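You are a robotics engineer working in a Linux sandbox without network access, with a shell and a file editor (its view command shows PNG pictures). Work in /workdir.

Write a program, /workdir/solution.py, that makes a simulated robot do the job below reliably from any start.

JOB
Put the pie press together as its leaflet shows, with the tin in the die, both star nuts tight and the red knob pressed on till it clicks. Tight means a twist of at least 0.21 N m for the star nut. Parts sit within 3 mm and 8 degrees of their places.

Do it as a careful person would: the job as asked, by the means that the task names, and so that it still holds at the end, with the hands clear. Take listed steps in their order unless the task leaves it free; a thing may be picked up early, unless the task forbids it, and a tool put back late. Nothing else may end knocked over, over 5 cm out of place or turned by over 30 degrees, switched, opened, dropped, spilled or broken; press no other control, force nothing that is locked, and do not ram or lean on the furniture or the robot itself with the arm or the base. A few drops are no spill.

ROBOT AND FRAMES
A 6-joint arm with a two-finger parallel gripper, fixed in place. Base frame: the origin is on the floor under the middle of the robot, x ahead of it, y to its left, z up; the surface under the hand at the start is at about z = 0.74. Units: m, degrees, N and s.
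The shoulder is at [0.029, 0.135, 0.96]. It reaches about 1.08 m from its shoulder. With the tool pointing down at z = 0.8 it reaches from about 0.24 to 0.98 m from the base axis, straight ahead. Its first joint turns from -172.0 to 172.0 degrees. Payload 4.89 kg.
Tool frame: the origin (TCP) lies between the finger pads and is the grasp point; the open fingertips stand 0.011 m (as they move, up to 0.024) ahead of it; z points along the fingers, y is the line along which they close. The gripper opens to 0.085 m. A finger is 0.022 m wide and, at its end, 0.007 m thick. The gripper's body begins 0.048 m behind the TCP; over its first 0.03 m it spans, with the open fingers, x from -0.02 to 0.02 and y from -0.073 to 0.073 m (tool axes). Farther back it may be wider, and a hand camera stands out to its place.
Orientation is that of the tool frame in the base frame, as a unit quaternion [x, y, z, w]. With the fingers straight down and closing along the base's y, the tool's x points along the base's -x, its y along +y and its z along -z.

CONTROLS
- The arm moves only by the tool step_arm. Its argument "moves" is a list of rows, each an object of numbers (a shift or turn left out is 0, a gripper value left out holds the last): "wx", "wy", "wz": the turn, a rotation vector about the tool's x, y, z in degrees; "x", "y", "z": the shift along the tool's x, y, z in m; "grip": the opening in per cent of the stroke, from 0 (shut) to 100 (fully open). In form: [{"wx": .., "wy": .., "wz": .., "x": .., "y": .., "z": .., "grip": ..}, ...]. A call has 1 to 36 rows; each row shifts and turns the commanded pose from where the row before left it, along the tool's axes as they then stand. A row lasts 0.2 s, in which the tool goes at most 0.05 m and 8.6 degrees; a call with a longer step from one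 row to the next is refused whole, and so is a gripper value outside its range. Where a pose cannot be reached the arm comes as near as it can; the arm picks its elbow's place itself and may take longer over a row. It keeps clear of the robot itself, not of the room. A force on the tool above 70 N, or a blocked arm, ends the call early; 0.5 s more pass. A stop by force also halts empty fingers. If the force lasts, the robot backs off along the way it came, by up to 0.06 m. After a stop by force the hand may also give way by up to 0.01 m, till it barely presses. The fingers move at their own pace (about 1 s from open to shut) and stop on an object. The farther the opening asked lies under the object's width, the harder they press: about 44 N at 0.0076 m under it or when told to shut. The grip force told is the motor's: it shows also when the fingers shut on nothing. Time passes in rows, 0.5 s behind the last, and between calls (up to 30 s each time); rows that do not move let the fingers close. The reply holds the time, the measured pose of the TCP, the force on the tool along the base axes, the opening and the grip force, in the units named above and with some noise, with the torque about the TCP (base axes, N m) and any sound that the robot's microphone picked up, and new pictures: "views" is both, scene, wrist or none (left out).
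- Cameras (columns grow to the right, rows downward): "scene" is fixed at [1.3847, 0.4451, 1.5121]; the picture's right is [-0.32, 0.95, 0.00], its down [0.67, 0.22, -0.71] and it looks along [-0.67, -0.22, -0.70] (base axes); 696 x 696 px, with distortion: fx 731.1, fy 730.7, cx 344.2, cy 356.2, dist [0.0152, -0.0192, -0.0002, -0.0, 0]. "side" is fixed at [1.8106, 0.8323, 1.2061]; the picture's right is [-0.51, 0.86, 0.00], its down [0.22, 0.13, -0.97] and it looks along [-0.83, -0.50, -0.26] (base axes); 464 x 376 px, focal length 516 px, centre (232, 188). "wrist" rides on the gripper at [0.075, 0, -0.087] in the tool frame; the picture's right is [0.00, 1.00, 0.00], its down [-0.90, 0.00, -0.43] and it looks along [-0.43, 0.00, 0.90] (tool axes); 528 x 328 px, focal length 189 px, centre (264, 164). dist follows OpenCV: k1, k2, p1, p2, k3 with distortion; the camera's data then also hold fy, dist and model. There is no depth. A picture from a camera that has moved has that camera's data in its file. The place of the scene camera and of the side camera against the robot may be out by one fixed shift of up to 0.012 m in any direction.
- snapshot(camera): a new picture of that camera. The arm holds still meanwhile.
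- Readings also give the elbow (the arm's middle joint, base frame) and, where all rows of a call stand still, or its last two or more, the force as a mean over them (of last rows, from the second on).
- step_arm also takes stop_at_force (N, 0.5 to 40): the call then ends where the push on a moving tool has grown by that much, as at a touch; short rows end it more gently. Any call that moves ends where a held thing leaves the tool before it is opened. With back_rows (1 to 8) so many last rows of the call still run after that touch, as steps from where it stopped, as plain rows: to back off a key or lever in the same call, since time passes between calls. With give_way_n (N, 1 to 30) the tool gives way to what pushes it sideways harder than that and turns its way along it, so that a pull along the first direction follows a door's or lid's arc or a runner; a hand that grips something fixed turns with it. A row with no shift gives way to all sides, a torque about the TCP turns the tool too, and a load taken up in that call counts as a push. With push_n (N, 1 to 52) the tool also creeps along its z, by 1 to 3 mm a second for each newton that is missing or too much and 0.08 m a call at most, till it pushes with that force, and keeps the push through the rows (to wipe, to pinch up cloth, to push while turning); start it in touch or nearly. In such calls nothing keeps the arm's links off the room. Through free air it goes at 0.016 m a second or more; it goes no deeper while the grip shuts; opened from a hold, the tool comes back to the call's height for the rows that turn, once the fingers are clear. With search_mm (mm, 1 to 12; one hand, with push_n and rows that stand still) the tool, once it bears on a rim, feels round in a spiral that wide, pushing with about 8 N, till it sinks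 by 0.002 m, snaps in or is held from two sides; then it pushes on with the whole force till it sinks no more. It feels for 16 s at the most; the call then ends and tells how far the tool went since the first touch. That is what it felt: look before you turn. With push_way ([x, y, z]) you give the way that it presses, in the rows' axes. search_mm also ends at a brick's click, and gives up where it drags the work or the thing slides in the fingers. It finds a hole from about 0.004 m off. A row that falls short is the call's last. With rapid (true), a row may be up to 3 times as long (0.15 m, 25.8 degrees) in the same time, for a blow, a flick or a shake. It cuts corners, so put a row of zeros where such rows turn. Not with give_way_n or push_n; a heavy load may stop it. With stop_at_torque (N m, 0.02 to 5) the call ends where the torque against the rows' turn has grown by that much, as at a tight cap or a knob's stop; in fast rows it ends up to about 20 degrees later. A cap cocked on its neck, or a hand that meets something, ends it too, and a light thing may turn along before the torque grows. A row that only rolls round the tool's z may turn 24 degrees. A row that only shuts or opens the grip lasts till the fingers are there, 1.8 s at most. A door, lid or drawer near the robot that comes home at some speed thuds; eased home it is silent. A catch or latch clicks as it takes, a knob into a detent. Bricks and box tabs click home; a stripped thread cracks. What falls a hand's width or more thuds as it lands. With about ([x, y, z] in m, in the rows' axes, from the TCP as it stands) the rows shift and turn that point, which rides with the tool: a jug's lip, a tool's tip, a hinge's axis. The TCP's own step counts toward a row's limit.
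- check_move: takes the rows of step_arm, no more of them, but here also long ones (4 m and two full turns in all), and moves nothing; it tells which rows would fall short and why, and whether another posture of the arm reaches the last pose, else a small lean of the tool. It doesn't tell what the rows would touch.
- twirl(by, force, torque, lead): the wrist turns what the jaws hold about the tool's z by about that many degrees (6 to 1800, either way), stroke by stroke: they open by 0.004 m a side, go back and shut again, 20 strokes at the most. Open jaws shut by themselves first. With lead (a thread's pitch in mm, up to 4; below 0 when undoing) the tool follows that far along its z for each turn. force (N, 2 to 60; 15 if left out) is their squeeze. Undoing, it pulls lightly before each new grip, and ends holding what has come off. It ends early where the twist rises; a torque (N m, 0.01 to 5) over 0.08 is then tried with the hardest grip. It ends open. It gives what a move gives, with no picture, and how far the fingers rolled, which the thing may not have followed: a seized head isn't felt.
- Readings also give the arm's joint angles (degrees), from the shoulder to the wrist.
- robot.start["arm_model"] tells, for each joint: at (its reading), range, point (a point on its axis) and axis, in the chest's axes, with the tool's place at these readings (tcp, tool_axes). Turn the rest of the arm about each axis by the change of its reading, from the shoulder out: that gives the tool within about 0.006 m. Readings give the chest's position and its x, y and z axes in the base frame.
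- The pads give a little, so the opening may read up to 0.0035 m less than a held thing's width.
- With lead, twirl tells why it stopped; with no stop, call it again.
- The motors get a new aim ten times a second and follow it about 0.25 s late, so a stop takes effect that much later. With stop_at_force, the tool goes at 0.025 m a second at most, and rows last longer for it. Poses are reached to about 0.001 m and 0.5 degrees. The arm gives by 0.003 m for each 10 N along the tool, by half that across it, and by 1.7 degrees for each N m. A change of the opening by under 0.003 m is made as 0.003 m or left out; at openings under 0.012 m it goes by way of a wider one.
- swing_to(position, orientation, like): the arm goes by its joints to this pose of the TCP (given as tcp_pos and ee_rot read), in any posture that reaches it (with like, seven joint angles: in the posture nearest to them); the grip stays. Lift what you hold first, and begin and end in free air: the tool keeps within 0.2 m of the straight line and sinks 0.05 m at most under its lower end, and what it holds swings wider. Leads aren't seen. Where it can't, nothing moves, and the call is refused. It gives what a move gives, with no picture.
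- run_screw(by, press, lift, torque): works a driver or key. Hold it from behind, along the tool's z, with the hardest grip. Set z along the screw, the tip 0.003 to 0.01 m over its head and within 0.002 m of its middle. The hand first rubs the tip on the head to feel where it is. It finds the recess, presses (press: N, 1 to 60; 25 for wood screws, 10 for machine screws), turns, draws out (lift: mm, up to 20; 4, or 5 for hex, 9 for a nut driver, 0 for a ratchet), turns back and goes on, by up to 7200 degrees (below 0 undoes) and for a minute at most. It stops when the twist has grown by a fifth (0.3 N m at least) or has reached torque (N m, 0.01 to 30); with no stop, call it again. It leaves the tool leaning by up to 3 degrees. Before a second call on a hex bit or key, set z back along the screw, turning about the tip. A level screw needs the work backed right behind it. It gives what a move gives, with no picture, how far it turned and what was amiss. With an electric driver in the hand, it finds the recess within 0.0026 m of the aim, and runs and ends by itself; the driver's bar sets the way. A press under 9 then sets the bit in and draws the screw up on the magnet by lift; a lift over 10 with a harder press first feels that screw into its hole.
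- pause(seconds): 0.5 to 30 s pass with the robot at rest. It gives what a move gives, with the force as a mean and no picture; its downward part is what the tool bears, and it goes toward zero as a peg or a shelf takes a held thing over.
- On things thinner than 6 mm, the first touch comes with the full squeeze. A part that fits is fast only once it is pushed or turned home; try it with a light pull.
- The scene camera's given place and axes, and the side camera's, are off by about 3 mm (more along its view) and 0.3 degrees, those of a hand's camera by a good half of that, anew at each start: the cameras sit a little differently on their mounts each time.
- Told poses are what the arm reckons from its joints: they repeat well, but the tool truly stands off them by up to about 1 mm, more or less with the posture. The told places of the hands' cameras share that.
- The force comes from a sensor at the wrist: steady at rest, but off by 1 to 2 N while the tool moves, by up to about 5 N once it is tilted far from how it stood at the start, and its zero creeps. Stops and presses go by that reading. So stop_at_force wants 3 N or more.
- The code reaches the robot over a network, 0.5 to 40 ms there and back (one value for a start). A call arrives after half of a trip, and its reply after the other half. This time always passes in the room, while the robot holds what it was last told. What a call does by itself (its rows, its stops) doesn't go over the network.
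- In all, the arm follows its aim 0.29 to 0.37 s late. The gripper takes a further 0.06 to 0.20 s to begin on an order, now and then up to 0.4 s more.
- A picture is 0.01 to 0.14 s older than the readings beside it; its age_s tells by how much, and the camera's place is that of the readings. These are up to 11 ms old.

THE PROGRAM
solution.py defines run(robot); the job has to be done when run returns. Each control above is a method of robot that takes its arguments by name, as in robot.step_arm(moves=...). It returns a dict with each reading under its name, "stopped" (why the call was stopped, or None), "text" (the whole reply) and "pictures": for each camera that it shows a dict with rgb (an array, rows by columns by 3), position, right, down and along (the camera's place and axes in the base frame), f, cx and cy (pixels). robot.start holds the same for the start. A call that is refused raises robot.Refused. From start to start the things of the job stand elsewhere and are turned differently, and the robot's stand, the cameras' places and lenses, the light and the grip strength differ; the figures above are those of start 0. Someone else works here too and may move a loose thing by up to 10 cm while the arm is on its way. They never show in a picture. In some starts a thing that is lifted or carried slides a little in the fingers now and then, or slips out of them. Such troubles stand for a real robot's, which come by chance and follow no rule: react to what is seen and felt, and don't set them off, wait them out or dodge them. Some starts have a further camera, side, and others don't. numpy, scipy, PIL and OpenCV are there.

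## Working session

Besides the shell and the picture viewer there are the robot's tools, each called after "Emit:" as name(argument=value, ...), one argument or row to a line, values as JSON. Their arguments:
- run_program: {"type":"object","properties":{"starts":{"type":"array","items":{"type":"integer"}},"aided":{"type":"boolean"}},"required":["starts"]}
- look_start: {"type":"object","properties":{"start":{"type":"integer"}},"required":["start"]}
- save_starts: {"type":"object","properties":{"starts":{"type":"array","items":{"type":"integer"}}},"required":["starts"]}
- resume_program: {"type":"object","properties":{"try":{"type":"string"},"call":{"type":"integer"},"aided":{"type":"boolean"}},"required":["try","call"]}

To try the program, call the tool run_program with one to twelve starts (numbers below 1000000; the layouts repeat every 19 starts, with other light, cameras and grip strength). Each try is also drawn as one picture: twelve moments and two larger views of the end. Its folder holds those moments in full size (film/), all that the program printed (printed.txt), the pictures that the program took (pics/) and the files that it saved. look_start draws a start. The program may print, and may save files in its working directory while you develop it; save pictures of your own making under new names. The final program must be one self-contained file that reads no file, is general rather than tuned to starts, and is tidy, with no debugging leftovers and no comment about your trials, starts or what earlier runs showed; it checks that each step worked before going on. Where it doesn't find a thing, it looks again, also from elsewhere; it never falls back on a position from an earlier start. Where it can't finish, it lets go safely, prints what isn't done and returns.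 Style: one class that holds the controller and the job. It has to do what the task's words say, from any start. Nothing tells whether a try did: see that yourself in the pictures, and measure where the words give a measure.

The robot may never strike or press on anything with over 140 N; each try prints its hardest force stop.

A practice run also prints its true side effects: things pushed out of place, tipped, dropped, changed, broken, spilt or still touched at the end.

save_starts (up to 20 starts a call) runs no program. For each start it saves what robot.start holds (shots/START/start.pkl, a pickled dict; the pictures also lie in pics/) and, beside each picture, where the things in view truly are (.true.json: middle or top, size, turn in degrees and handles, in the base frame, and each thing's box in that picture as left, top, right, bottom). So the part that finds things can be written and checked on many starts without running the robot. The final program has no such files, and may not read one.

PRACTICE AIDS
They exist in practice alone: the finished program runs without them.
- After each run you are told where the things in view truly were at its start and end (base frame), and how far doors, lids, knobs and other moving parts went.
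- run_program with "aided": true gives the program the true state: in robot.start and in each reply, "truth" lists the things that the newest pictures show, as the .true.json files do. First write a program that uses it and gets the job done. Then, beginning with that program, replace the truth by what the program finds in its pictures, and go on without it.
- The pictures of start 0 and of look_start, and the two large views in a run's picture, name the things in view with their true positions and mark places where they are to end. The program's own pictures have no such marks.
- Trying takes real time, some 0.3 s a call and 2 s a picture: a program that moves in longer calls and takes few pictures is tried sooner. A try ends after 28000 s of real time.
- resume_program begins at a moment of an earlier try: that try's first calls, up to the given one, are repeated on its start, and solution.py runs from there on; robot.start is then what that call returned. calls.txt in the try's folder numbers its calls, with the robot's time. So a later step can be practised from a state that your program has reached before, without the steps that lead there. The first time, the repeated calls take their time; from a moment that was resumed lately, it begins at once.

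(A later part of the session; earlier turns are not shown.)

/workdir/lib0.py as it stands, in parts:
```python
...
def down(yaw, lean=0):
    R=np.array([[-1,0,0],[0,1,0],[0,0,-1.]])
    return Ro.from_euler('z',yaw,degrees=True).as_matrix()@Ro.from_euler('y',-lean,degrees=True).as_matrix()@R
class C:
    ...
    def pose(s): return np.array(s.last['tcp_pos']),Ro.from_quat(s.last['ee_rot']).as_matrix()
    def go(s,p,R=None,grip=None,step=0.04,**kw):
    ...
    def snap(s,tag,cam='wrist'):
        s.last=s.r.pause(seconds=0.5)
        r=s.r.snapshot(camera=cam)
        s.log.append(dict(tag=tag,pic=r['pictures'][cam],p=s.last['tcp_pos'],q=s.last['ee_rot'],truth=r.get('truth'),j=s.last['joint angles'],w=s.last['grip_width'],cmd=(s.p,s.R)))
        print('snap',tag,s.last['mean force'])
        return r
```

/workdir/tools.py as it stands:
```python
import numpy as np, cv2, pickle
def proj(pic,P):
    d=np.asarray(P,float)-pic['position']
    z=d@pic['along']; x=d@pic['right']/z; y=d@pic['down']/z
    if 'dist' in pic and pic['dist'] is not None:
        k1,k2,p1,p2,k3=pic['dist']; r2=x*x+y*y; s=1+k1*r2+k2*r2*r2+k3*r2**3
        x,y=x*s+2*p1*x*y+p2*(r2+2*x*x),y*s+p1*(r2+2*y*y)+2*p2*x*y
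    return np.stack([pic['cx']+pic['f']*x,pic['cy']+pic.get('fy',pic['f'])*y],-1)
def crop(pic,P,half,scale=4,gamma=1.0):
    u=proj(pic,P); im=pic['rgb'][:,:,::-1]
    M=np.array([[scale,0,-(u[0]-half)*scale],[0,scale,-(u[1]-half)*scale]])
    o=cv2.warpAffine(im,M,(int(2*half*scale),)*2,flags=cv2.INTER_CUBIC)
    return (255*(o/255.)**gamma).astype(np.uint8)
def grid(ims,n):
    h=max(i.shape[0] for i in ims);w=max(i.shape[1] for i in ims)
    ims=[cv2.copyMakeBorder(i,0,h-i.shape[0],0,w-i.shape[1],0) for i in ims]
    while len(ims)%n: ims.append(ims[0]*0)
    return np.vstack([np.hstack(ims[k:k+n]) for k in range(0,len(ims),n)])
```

View /workdir/v/a.png

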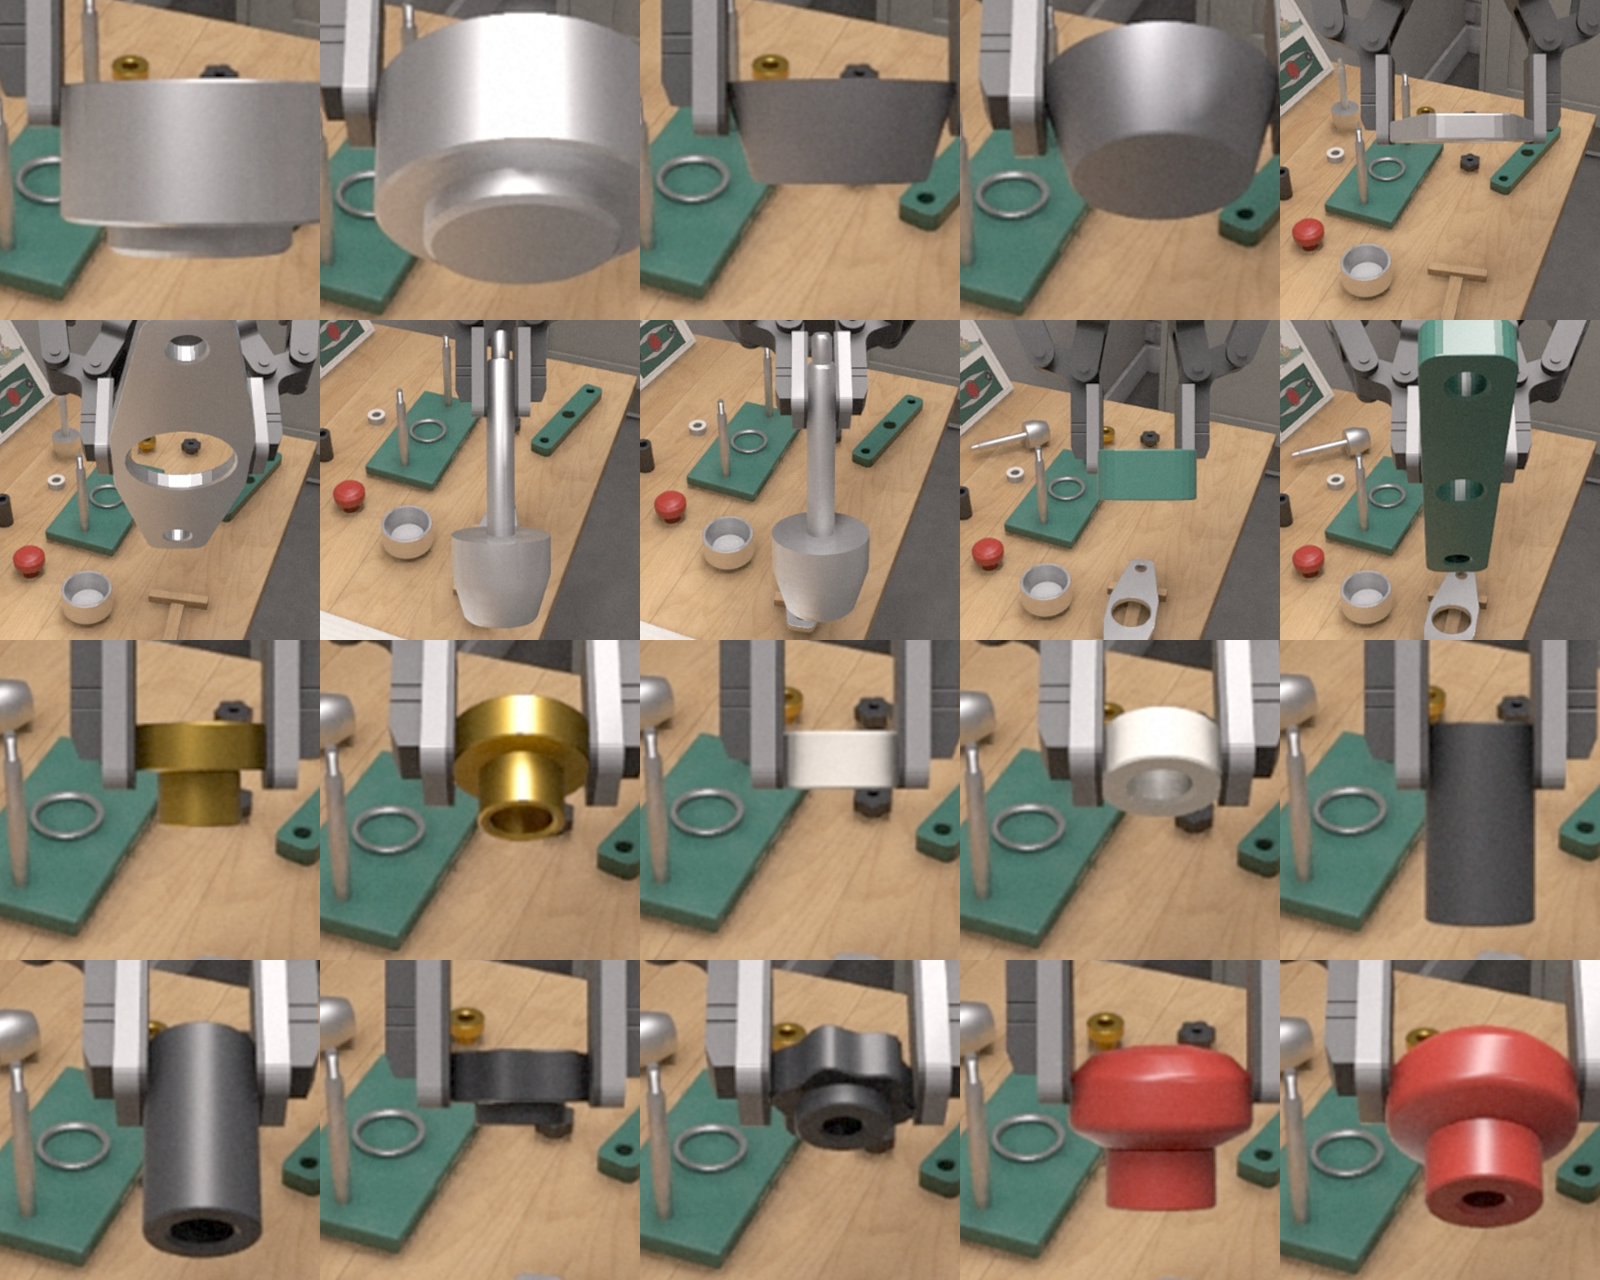

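```bash
cd /workdir
python3 -c "
from tools import *
from scipy.spatial.transform import Rotation as Ro
for i in range(0,19,3):
    s=pickle.load(open(f'shots/{i}/start.pkl','rb')); w=s['pictures']['wrist']; am=s['arm_model']
    A=np.array(am['tool_axes']); R=Ro.from_quat(s['ee_rot']).as_matrix()
    C=np.stack([w['right'],w['down'],w['along']])
    print(i,np.round(A@(w['position']-s['tcp_pos']),4),np.round(C@A.T,4).ravel())
L=pickle.load(open('runs/004_start12/log.pkl','rb'))
for l in L[:40:4]:
  if l['pic']['rgb'].shape[0]==328:
    w=l['pic'];R=Ro.from_quat(l['q']).as_matrix();C=np.stack([w['right'],w['down'],w['along']]);print(np.round(R.T@(w['position']-l['p']),4),np.round(C@R,4).ravel())
ims=[l['pic']['rgb'][:,:,::-1] for l in L if l['tag'] in('bottom die show','star nut show')]
s=pickle.load(open('shots/12/start.pkl','rb'))
ims=[(255*(i/255.)**.6).astype(np.uint8) for i in ims]
ims.append(crop(s['pictures']['scene'],np.array(s['tcp_pos'])+[0,0,.07],116,3,.5))
s=pickle.load(open('shots/13/start.pkl','rb'))
ims.append(crop(s['pictures']['side'],np.array(s['tcp_pos'])+[0,0,.07],58,6,.5))
cv2.imwrite('v/a.png',grid(ims,2))
"
```

```text
0 [ 0.0759 -0.0006 -0.0878] [ 2.000e-04  1.000e+00 -8.000e-04 -9.022e-01 -1.000e-04 -4.313e-01
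 -4.313e-01  8.000e-04  9.022e-01]
3 [ 0.0755  0.001  -0.0876] [ 1.400e-03  1.000e+00  1.000e-04 -9.035e-01  1.300e-03 -4.285e-01
 -4.285e-01  5.000e-04  9.035e-01]
6 [ 0.0745  0.0015 -0.0879] [-2.000e-04  1.000e+00  9.000e-04 -9.018e-01  1.000e-04 -4.322e-01
 -4.322e-01 -9.000e-04  9.018e-01]
9 [ 0.074   0.     -0.0876] [-1.800e-03  1.000e+00 -8.000e-04 -9.032e-01 -2.000e-03 -4.292e-01
 -4.292e-01 -2.000e-04  9.032e-01]
12 [ 0.0739  0.0006 -0.0877] [ 1.300e-03  1.000e+00  0.000e+00 -9.026e-01  1.200e-03 -4.305e-01
 -4.305e-01  6.000e-04  9.026e-01]
15 [ 0.0761 -0.0006 -0.0876] [ 6.000e-04  1.000e+00  2.300e-03 -9.020e-01  1.600e-03 -4.316e-01
 -4.316e-01 -1.800e-03  9.020e-01]
18 [ 0.076   0.0006 -0.0878] [-2.000e-04  1.000e+00 -3.000e-04 -9.028e-01 -4.000e-04 -4.301e-01
 -4.301e-01  2.000e-04  9.028e-01]
[ 0.0739  0.0006 -0.0877] [ 8.000e-04  1.000e+00 -4.000e-04 -9.026e-01  6.000e-04 -4.305e-01
 -4.305e-01  7.000e-04  9.026e-01]
[ 0.074   0.0006 -0.0877] [ 1.100e-03  1.000e+00  3.000e-04 -9.021e-01  1.100e-03 -4.314e-01
 -4.314e-01  2.000e-04  9.021e-01]
[ 0.0739 -0.0008 -0.0879] [ 2.200e-03  9.999e-01 -0.000e+00 -9.030e-01  2.000e-03 -4.296e-01
 -4.295e-01  9.000e-04  9.031e-01]
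[ 0.0739  0.001  -0.0877] [ 2.200e-03  1.000e+00 -0.000e+00 -9.026e-01  2.000e-03 -4.305e-01
 -4.305e-01  9.000e-04  9.026e-01]
[ 0.074   0.0004 -0.0879] [ 2.800e-03  1.000e+00 -5.000e-04 -9.025e-01  2.300e-03 -4.307e-01
 -4.307e-01  1.600e-03  9.025e-01]
[ 0.0737  0.0009 -0.0878] [ 1.300e-03  1.000e+00  2.000e-04 -9.030e-01  1.300e-03 -4.298e-01
 -4.298e-01  3.000e-04  9.029e-01]
[ 0.0741  0.0006 -0.0878] [ 1.000e-03  1.000e+00  2.000e-04 -9.023e-01  9.000e-04 -4.312e-01
 -4.312e-01  3.000e-04  9.023e-01]
```

View /workdir/v/a.png

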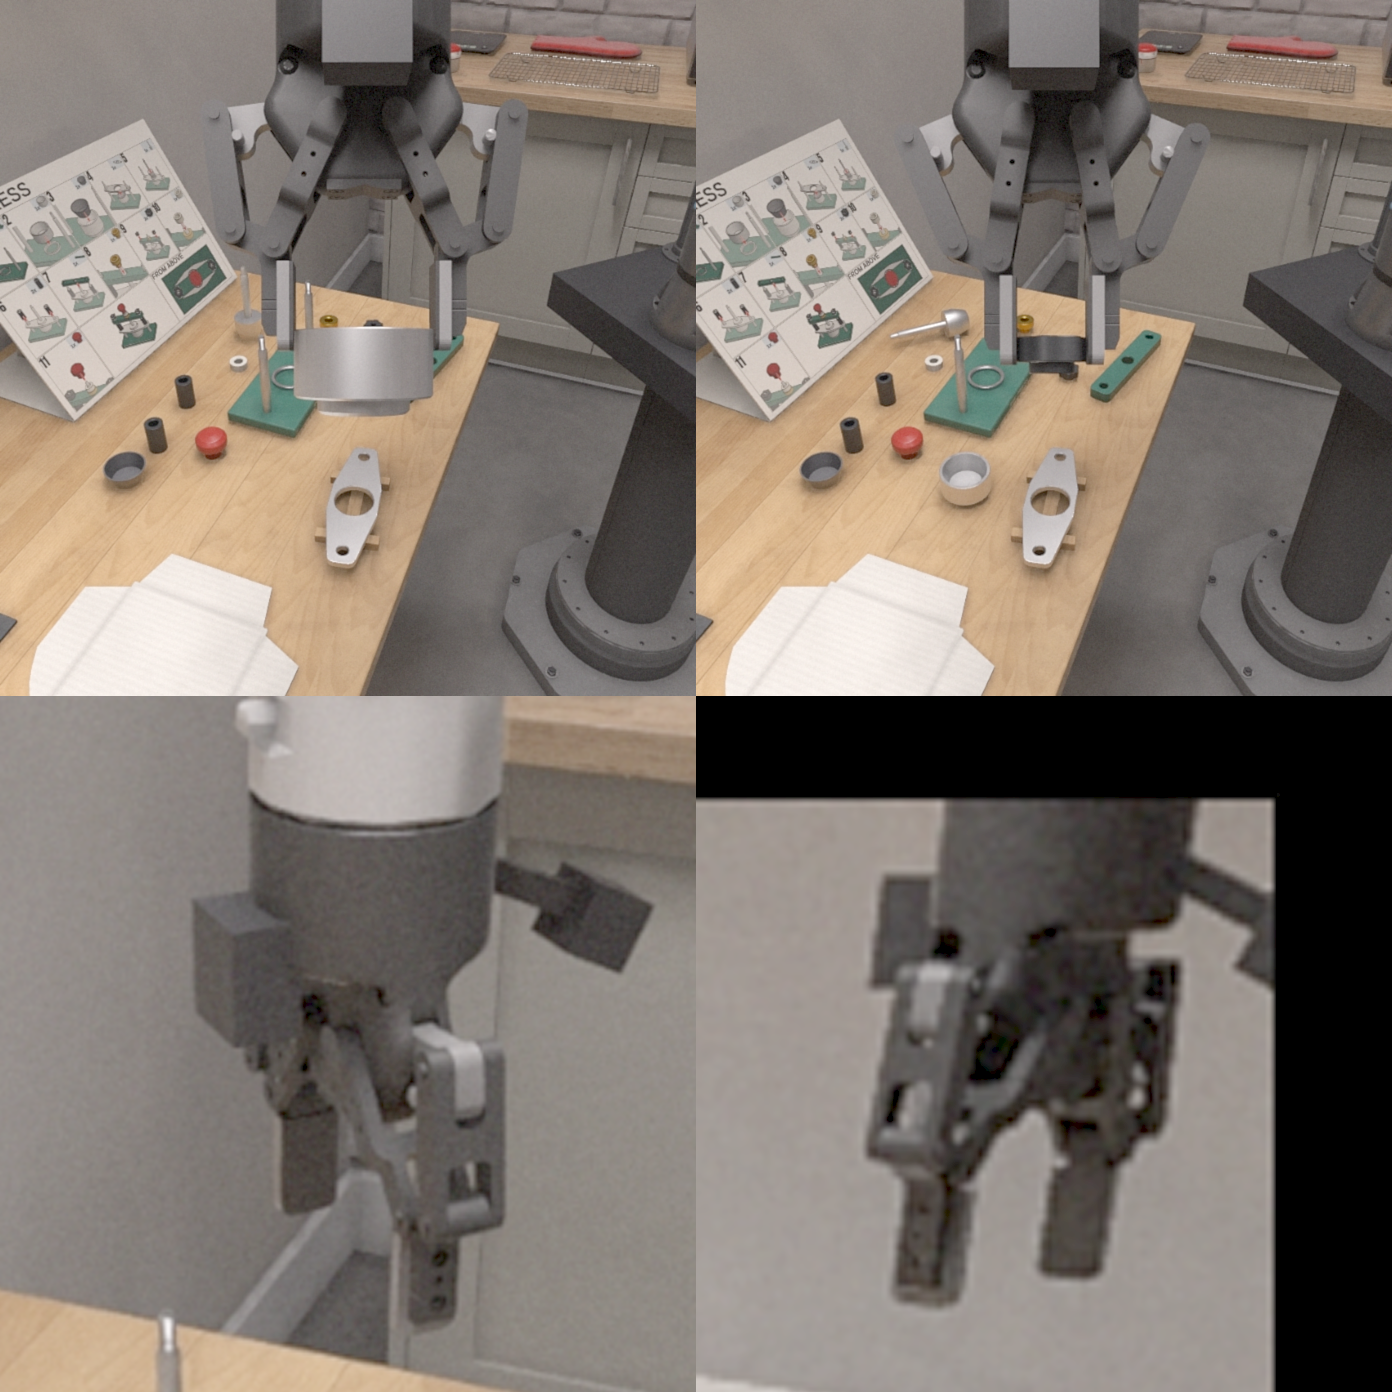

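```bash
cd /workdir; python3 -c "
from tools import *
from scipy.spatial.transform import Rotation as Ro
L=pickle.load(open('runs/004_start12/log.pkl','rb'))
for l in L:
  if l['pic']['rgb'].shape[0]==328 and 'pre' in l['tag']:
    w=l['pic'];R=Ro.from_quat(l['q']).as_matrix();C=np.stack([w['right'],w['down'],w['along']])
    N=np.array([[0,1,0],[-np.cos(.445),0,-np.sin(.445)],[-np.sin(.445),0,np.cos(.445)]])
    R2=C.T@N
    print(l['tag'],np.round(1000*(w['position']-l['p']-R2@[.075,0,-.087]),1),np.round(Ro.from_matrix(R2@R.T).as_rotvec(degrees=True),2))
ref=None
for i in range(19):
    s=pickle.load(open(f'shots/{i}/start.pkl','rb')); w=s['pictures']['wrist']
    C=np.stack([w['right'],w['down'],w['along']]);R2=C.T@N
    g=cv2.cvtColor(w['rgb'],cv2.COLOR_RGB2GRAY).astype(np.float32)
    m=(g<35).astype(np.uint8)
    top=[]
    for (a,b) in((170,200),(328,358)):
        sub=m[180:230,a:b]; ys,xs=np.nonzero(sub); top.append((ys.min()+180, xs[ys<ys.min()+25].max()+a if a<200 else xs[ys<ys.min()+25].min()+a))
    print(i,np.round(1000*(w['position']-s['tcp_pos']-R2@[.075,0,-.087]),1),[tuple(map(int,t)) for t in top], s['grip_width'])
ims=[]
for i in range(12):
    s=pickle.load(open(f'shots/{i}/start.pkl','rb')); w=s['pictures']['wrist']
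    ims.append(cv2.resize((255*(w['rgb'][180:230,160:370,::-1]/255.)**.6).astype(np.uint8),None,fx=3,fy=3,interpolation=cv2.INTER_NEAREST))
cv2.imwrite('v/a.png',grid(ims,2))
"
```

```text
bottom die pre [1.4 0.6 0.9] [ 0.01 -0.02  0.05]
party pie tin pre [1.3 0.8 0.8] [ 0.01 -0.06  0.05]
crimping plate pre [1.1 0.3 0.8] [-0.09 -0.08  0.12]
top punch pre [1.1 1.2 0.7] [-0.   -0.    0.13]
crosshead pre [1.  0.7 1. ] [-0.02 -0.06  0.1 ]
guide bush pre [1.1 0.8 1.2] [ 0.05 -0.03  0.14]
stop collar pre [1.  0.5 0.7] [0.07 0.04 0.09]
spacer sleeve pre [1.  0.6 0.9] [-0.01 -0.05  0.06]
star nut pre [1.  0.7 0.5] [-0.02 -0.04  0.08]
palm knob pre [1.2 0.6 0.8] [-0.05 -0.08  0.07]
0 [-0.8 -0.5  0.9] [(192, 197), (188, 328)] 0.0853
1 [-0.7  0.9  0.7] [(194, 196), (180, 332)] 0.0852
2 [ 0.6 -1.1  0.7] [(191, 198), (191, 328)] 0.0851
3 [-0.7  1.1  0.5] [(185, 194), (196, 329)] 0.0852
4 [1.2 1.2 0.9] [(194, 195), (195, 331)] 0.0853
5 [-2.1 -0.   0.4] [(191, 193), (191, 331)] 0.0853
6 [0.7 1.4 1. ] [(191, 196), (191, 329)] 0.0851
7 [0.4 1.1 0.8] [(193, 196), (193, 332)] 0.0853
8 [1.1 0.  0.4] [(194, 194), (194, 331)] 0.0851
9 [ 0.9 -0.   0.5] [(192, 196), (192, 329)] 0.0852
10 [0.7 1.  0.7] [(196, 199), (196, 332)] 0.0851
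11 [-1.3 -0.9  0.8] [(192, 196), (193, 333)] 0.0853
12 [1.1 0.7 0.7] [(190, 199), (194, 332)] 0.0852
13 [-1.3  0.3  0.6] [(182, 199), (180, 331)] 0.0852
14 [-1.3  1.   0.7] [(180, 192), (195, 328)] 0.0851
15 [-1.  -0.8  0.7] [(191, 198), (180, 333)] 0.0851
16 [-0.9  0.9  0.6] [(194, 198), (183, 332)] 0.0851
17 [ 0.4 -0.9  0.6] [(180, 197), (193, 328)] 0.0851
18 [-1.   0.6  0.8] [(192, 199), (192, 332)] 0.0853
```

```bash
cd /workdir
cat >> tools.py <<'E'
def ortho(pic,c,yaw,z,hx,hy,s=6,gamma=.7,gridmm=10):
    ys,xs=np.mgrid[-hy:hy:1/s,-hx:hx:1/s]; a=np.radians(yaw)
    P=np.stack([c[0]+(xs*np.cos(a)+ys*np.sin(a))/1000,c[1]+(xs*np.sin(a)-ys*np.cos(a))/1000,xs*0+z],-1)
    u=proj(pic,P).astype(np.float32)
    o=cv2.remap(pic['rgb'][:,:,::-1],u[...,0]-.5,u[...,1]-.5,cv2.INTER_CUBIC); o=(255*(o/255.)**gamma).astype(np.uint8)
    if gridmm:
      for x in range(-(hx//gridmm)*gridmm,hx,gridmm):
        for y in range(-(hy//gridmm)*gridmm,hy,gridmm):
            cv2.circle(o,(int((x+hx)*s),int((y+hy)*s)),1 if x and y else 2,(255,0,255),-1)
    return o
E
python3 -c "
from tools import *
L=pickle.load(open('runs/003_start1/log.pkl','rb'))
D={l['tag']:l for l in L}
a=ortho(D['crimping plate b']['pic'],(.802,.312),-170,.760,100,36,7)
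b=ortho(D['crosshead b']['pic'],(.581,.341),179,.756,100,24,7)
c=ortho(D['pie press base a']['pic'],(.669,.185),-177,.754,100,56,7)
cv2.imwrite('v/a.png',np.vstack([a,b,c]))
"
```

```text
(no output)
```

View /workdir/v/a.png

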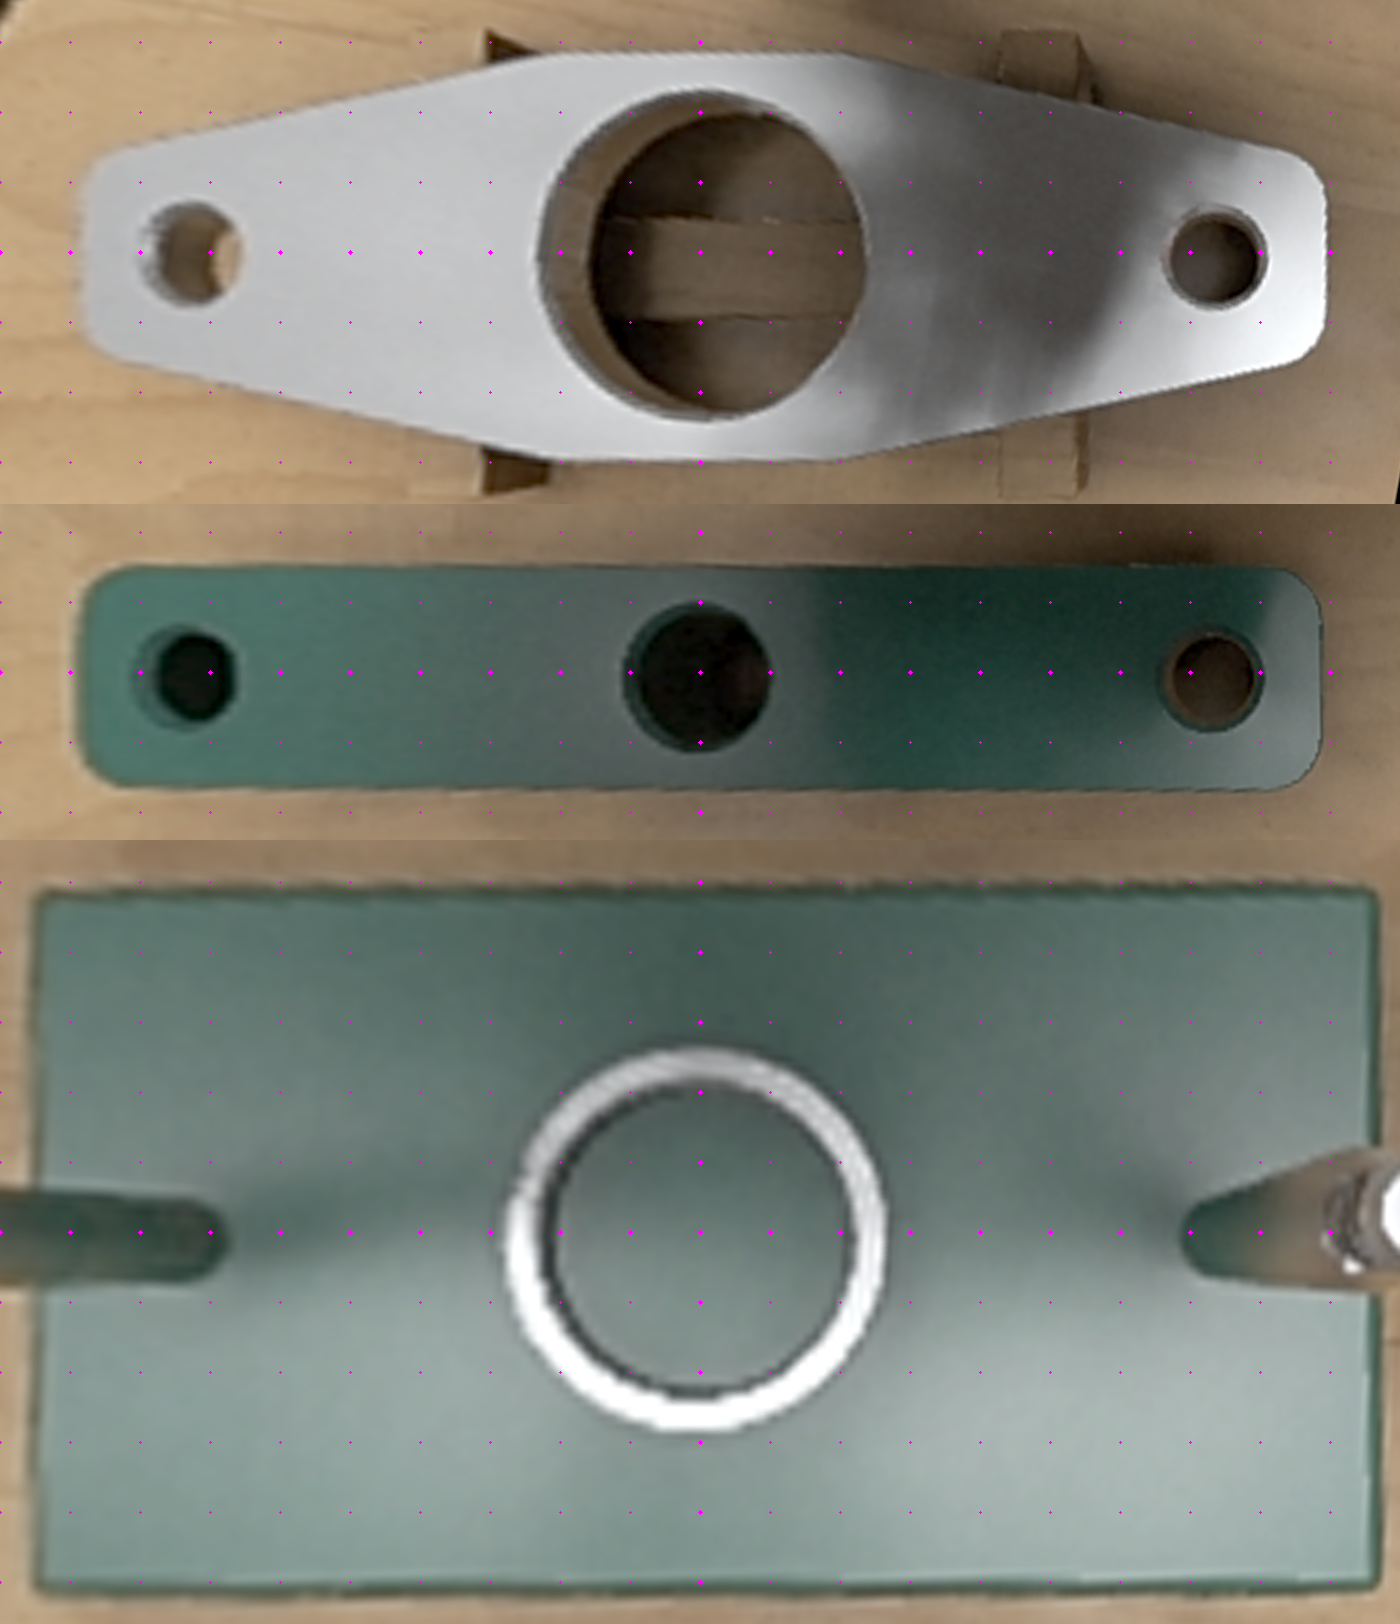

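```bash
cd /workdir
cat lib0.py > solution.py; cat >> solution.py <<'E'
def run(robot):
    c=C(robot)
    T=robot.start['truth']
    b=[t for t in T if t['name']=='pie press base'][0]
    x,y,_=b['centre']; az=np.degrees(np.arctan2(y,x-.06)); u=np.array([np.cos(np.radians(az)),np.sin(np.radians(az))])
    c.log.append(dict(tag='start',start={k:v for k,v in robot.start.items()}))
    c.go([c.p[0],c.p[1],1.05])
    for d in (-0.2,0.0,0.2):
        q=np.array([x,y])+u*d
        r=np.hypot(q[0]-.06,q[1])
        if r>0.82: q=q-u*(r-0.82)
        c.go([q[0],q[1],1.04],down(az)); c.snap('high')
    c.go([x,y,1.04])
    c.go([x,y,0.90],down(az)); c.snap('low')
    for a in (70,140): c.go([x,y,0.90],down(az+a-10)); c.snap('low')
    c.go([x,y,0.90],down(az))
    for a in (-70,-140): c.go([x,y,0.90],down(az+a-10)); c.snap('low')
    c.go([x,y,0.90],down(az))
    c.go([x,y,1.04]); c.snap('end','scene')
    pickle.dump(c.log,open('log.pkl','wb'))
E
```

```text
(no output)
```

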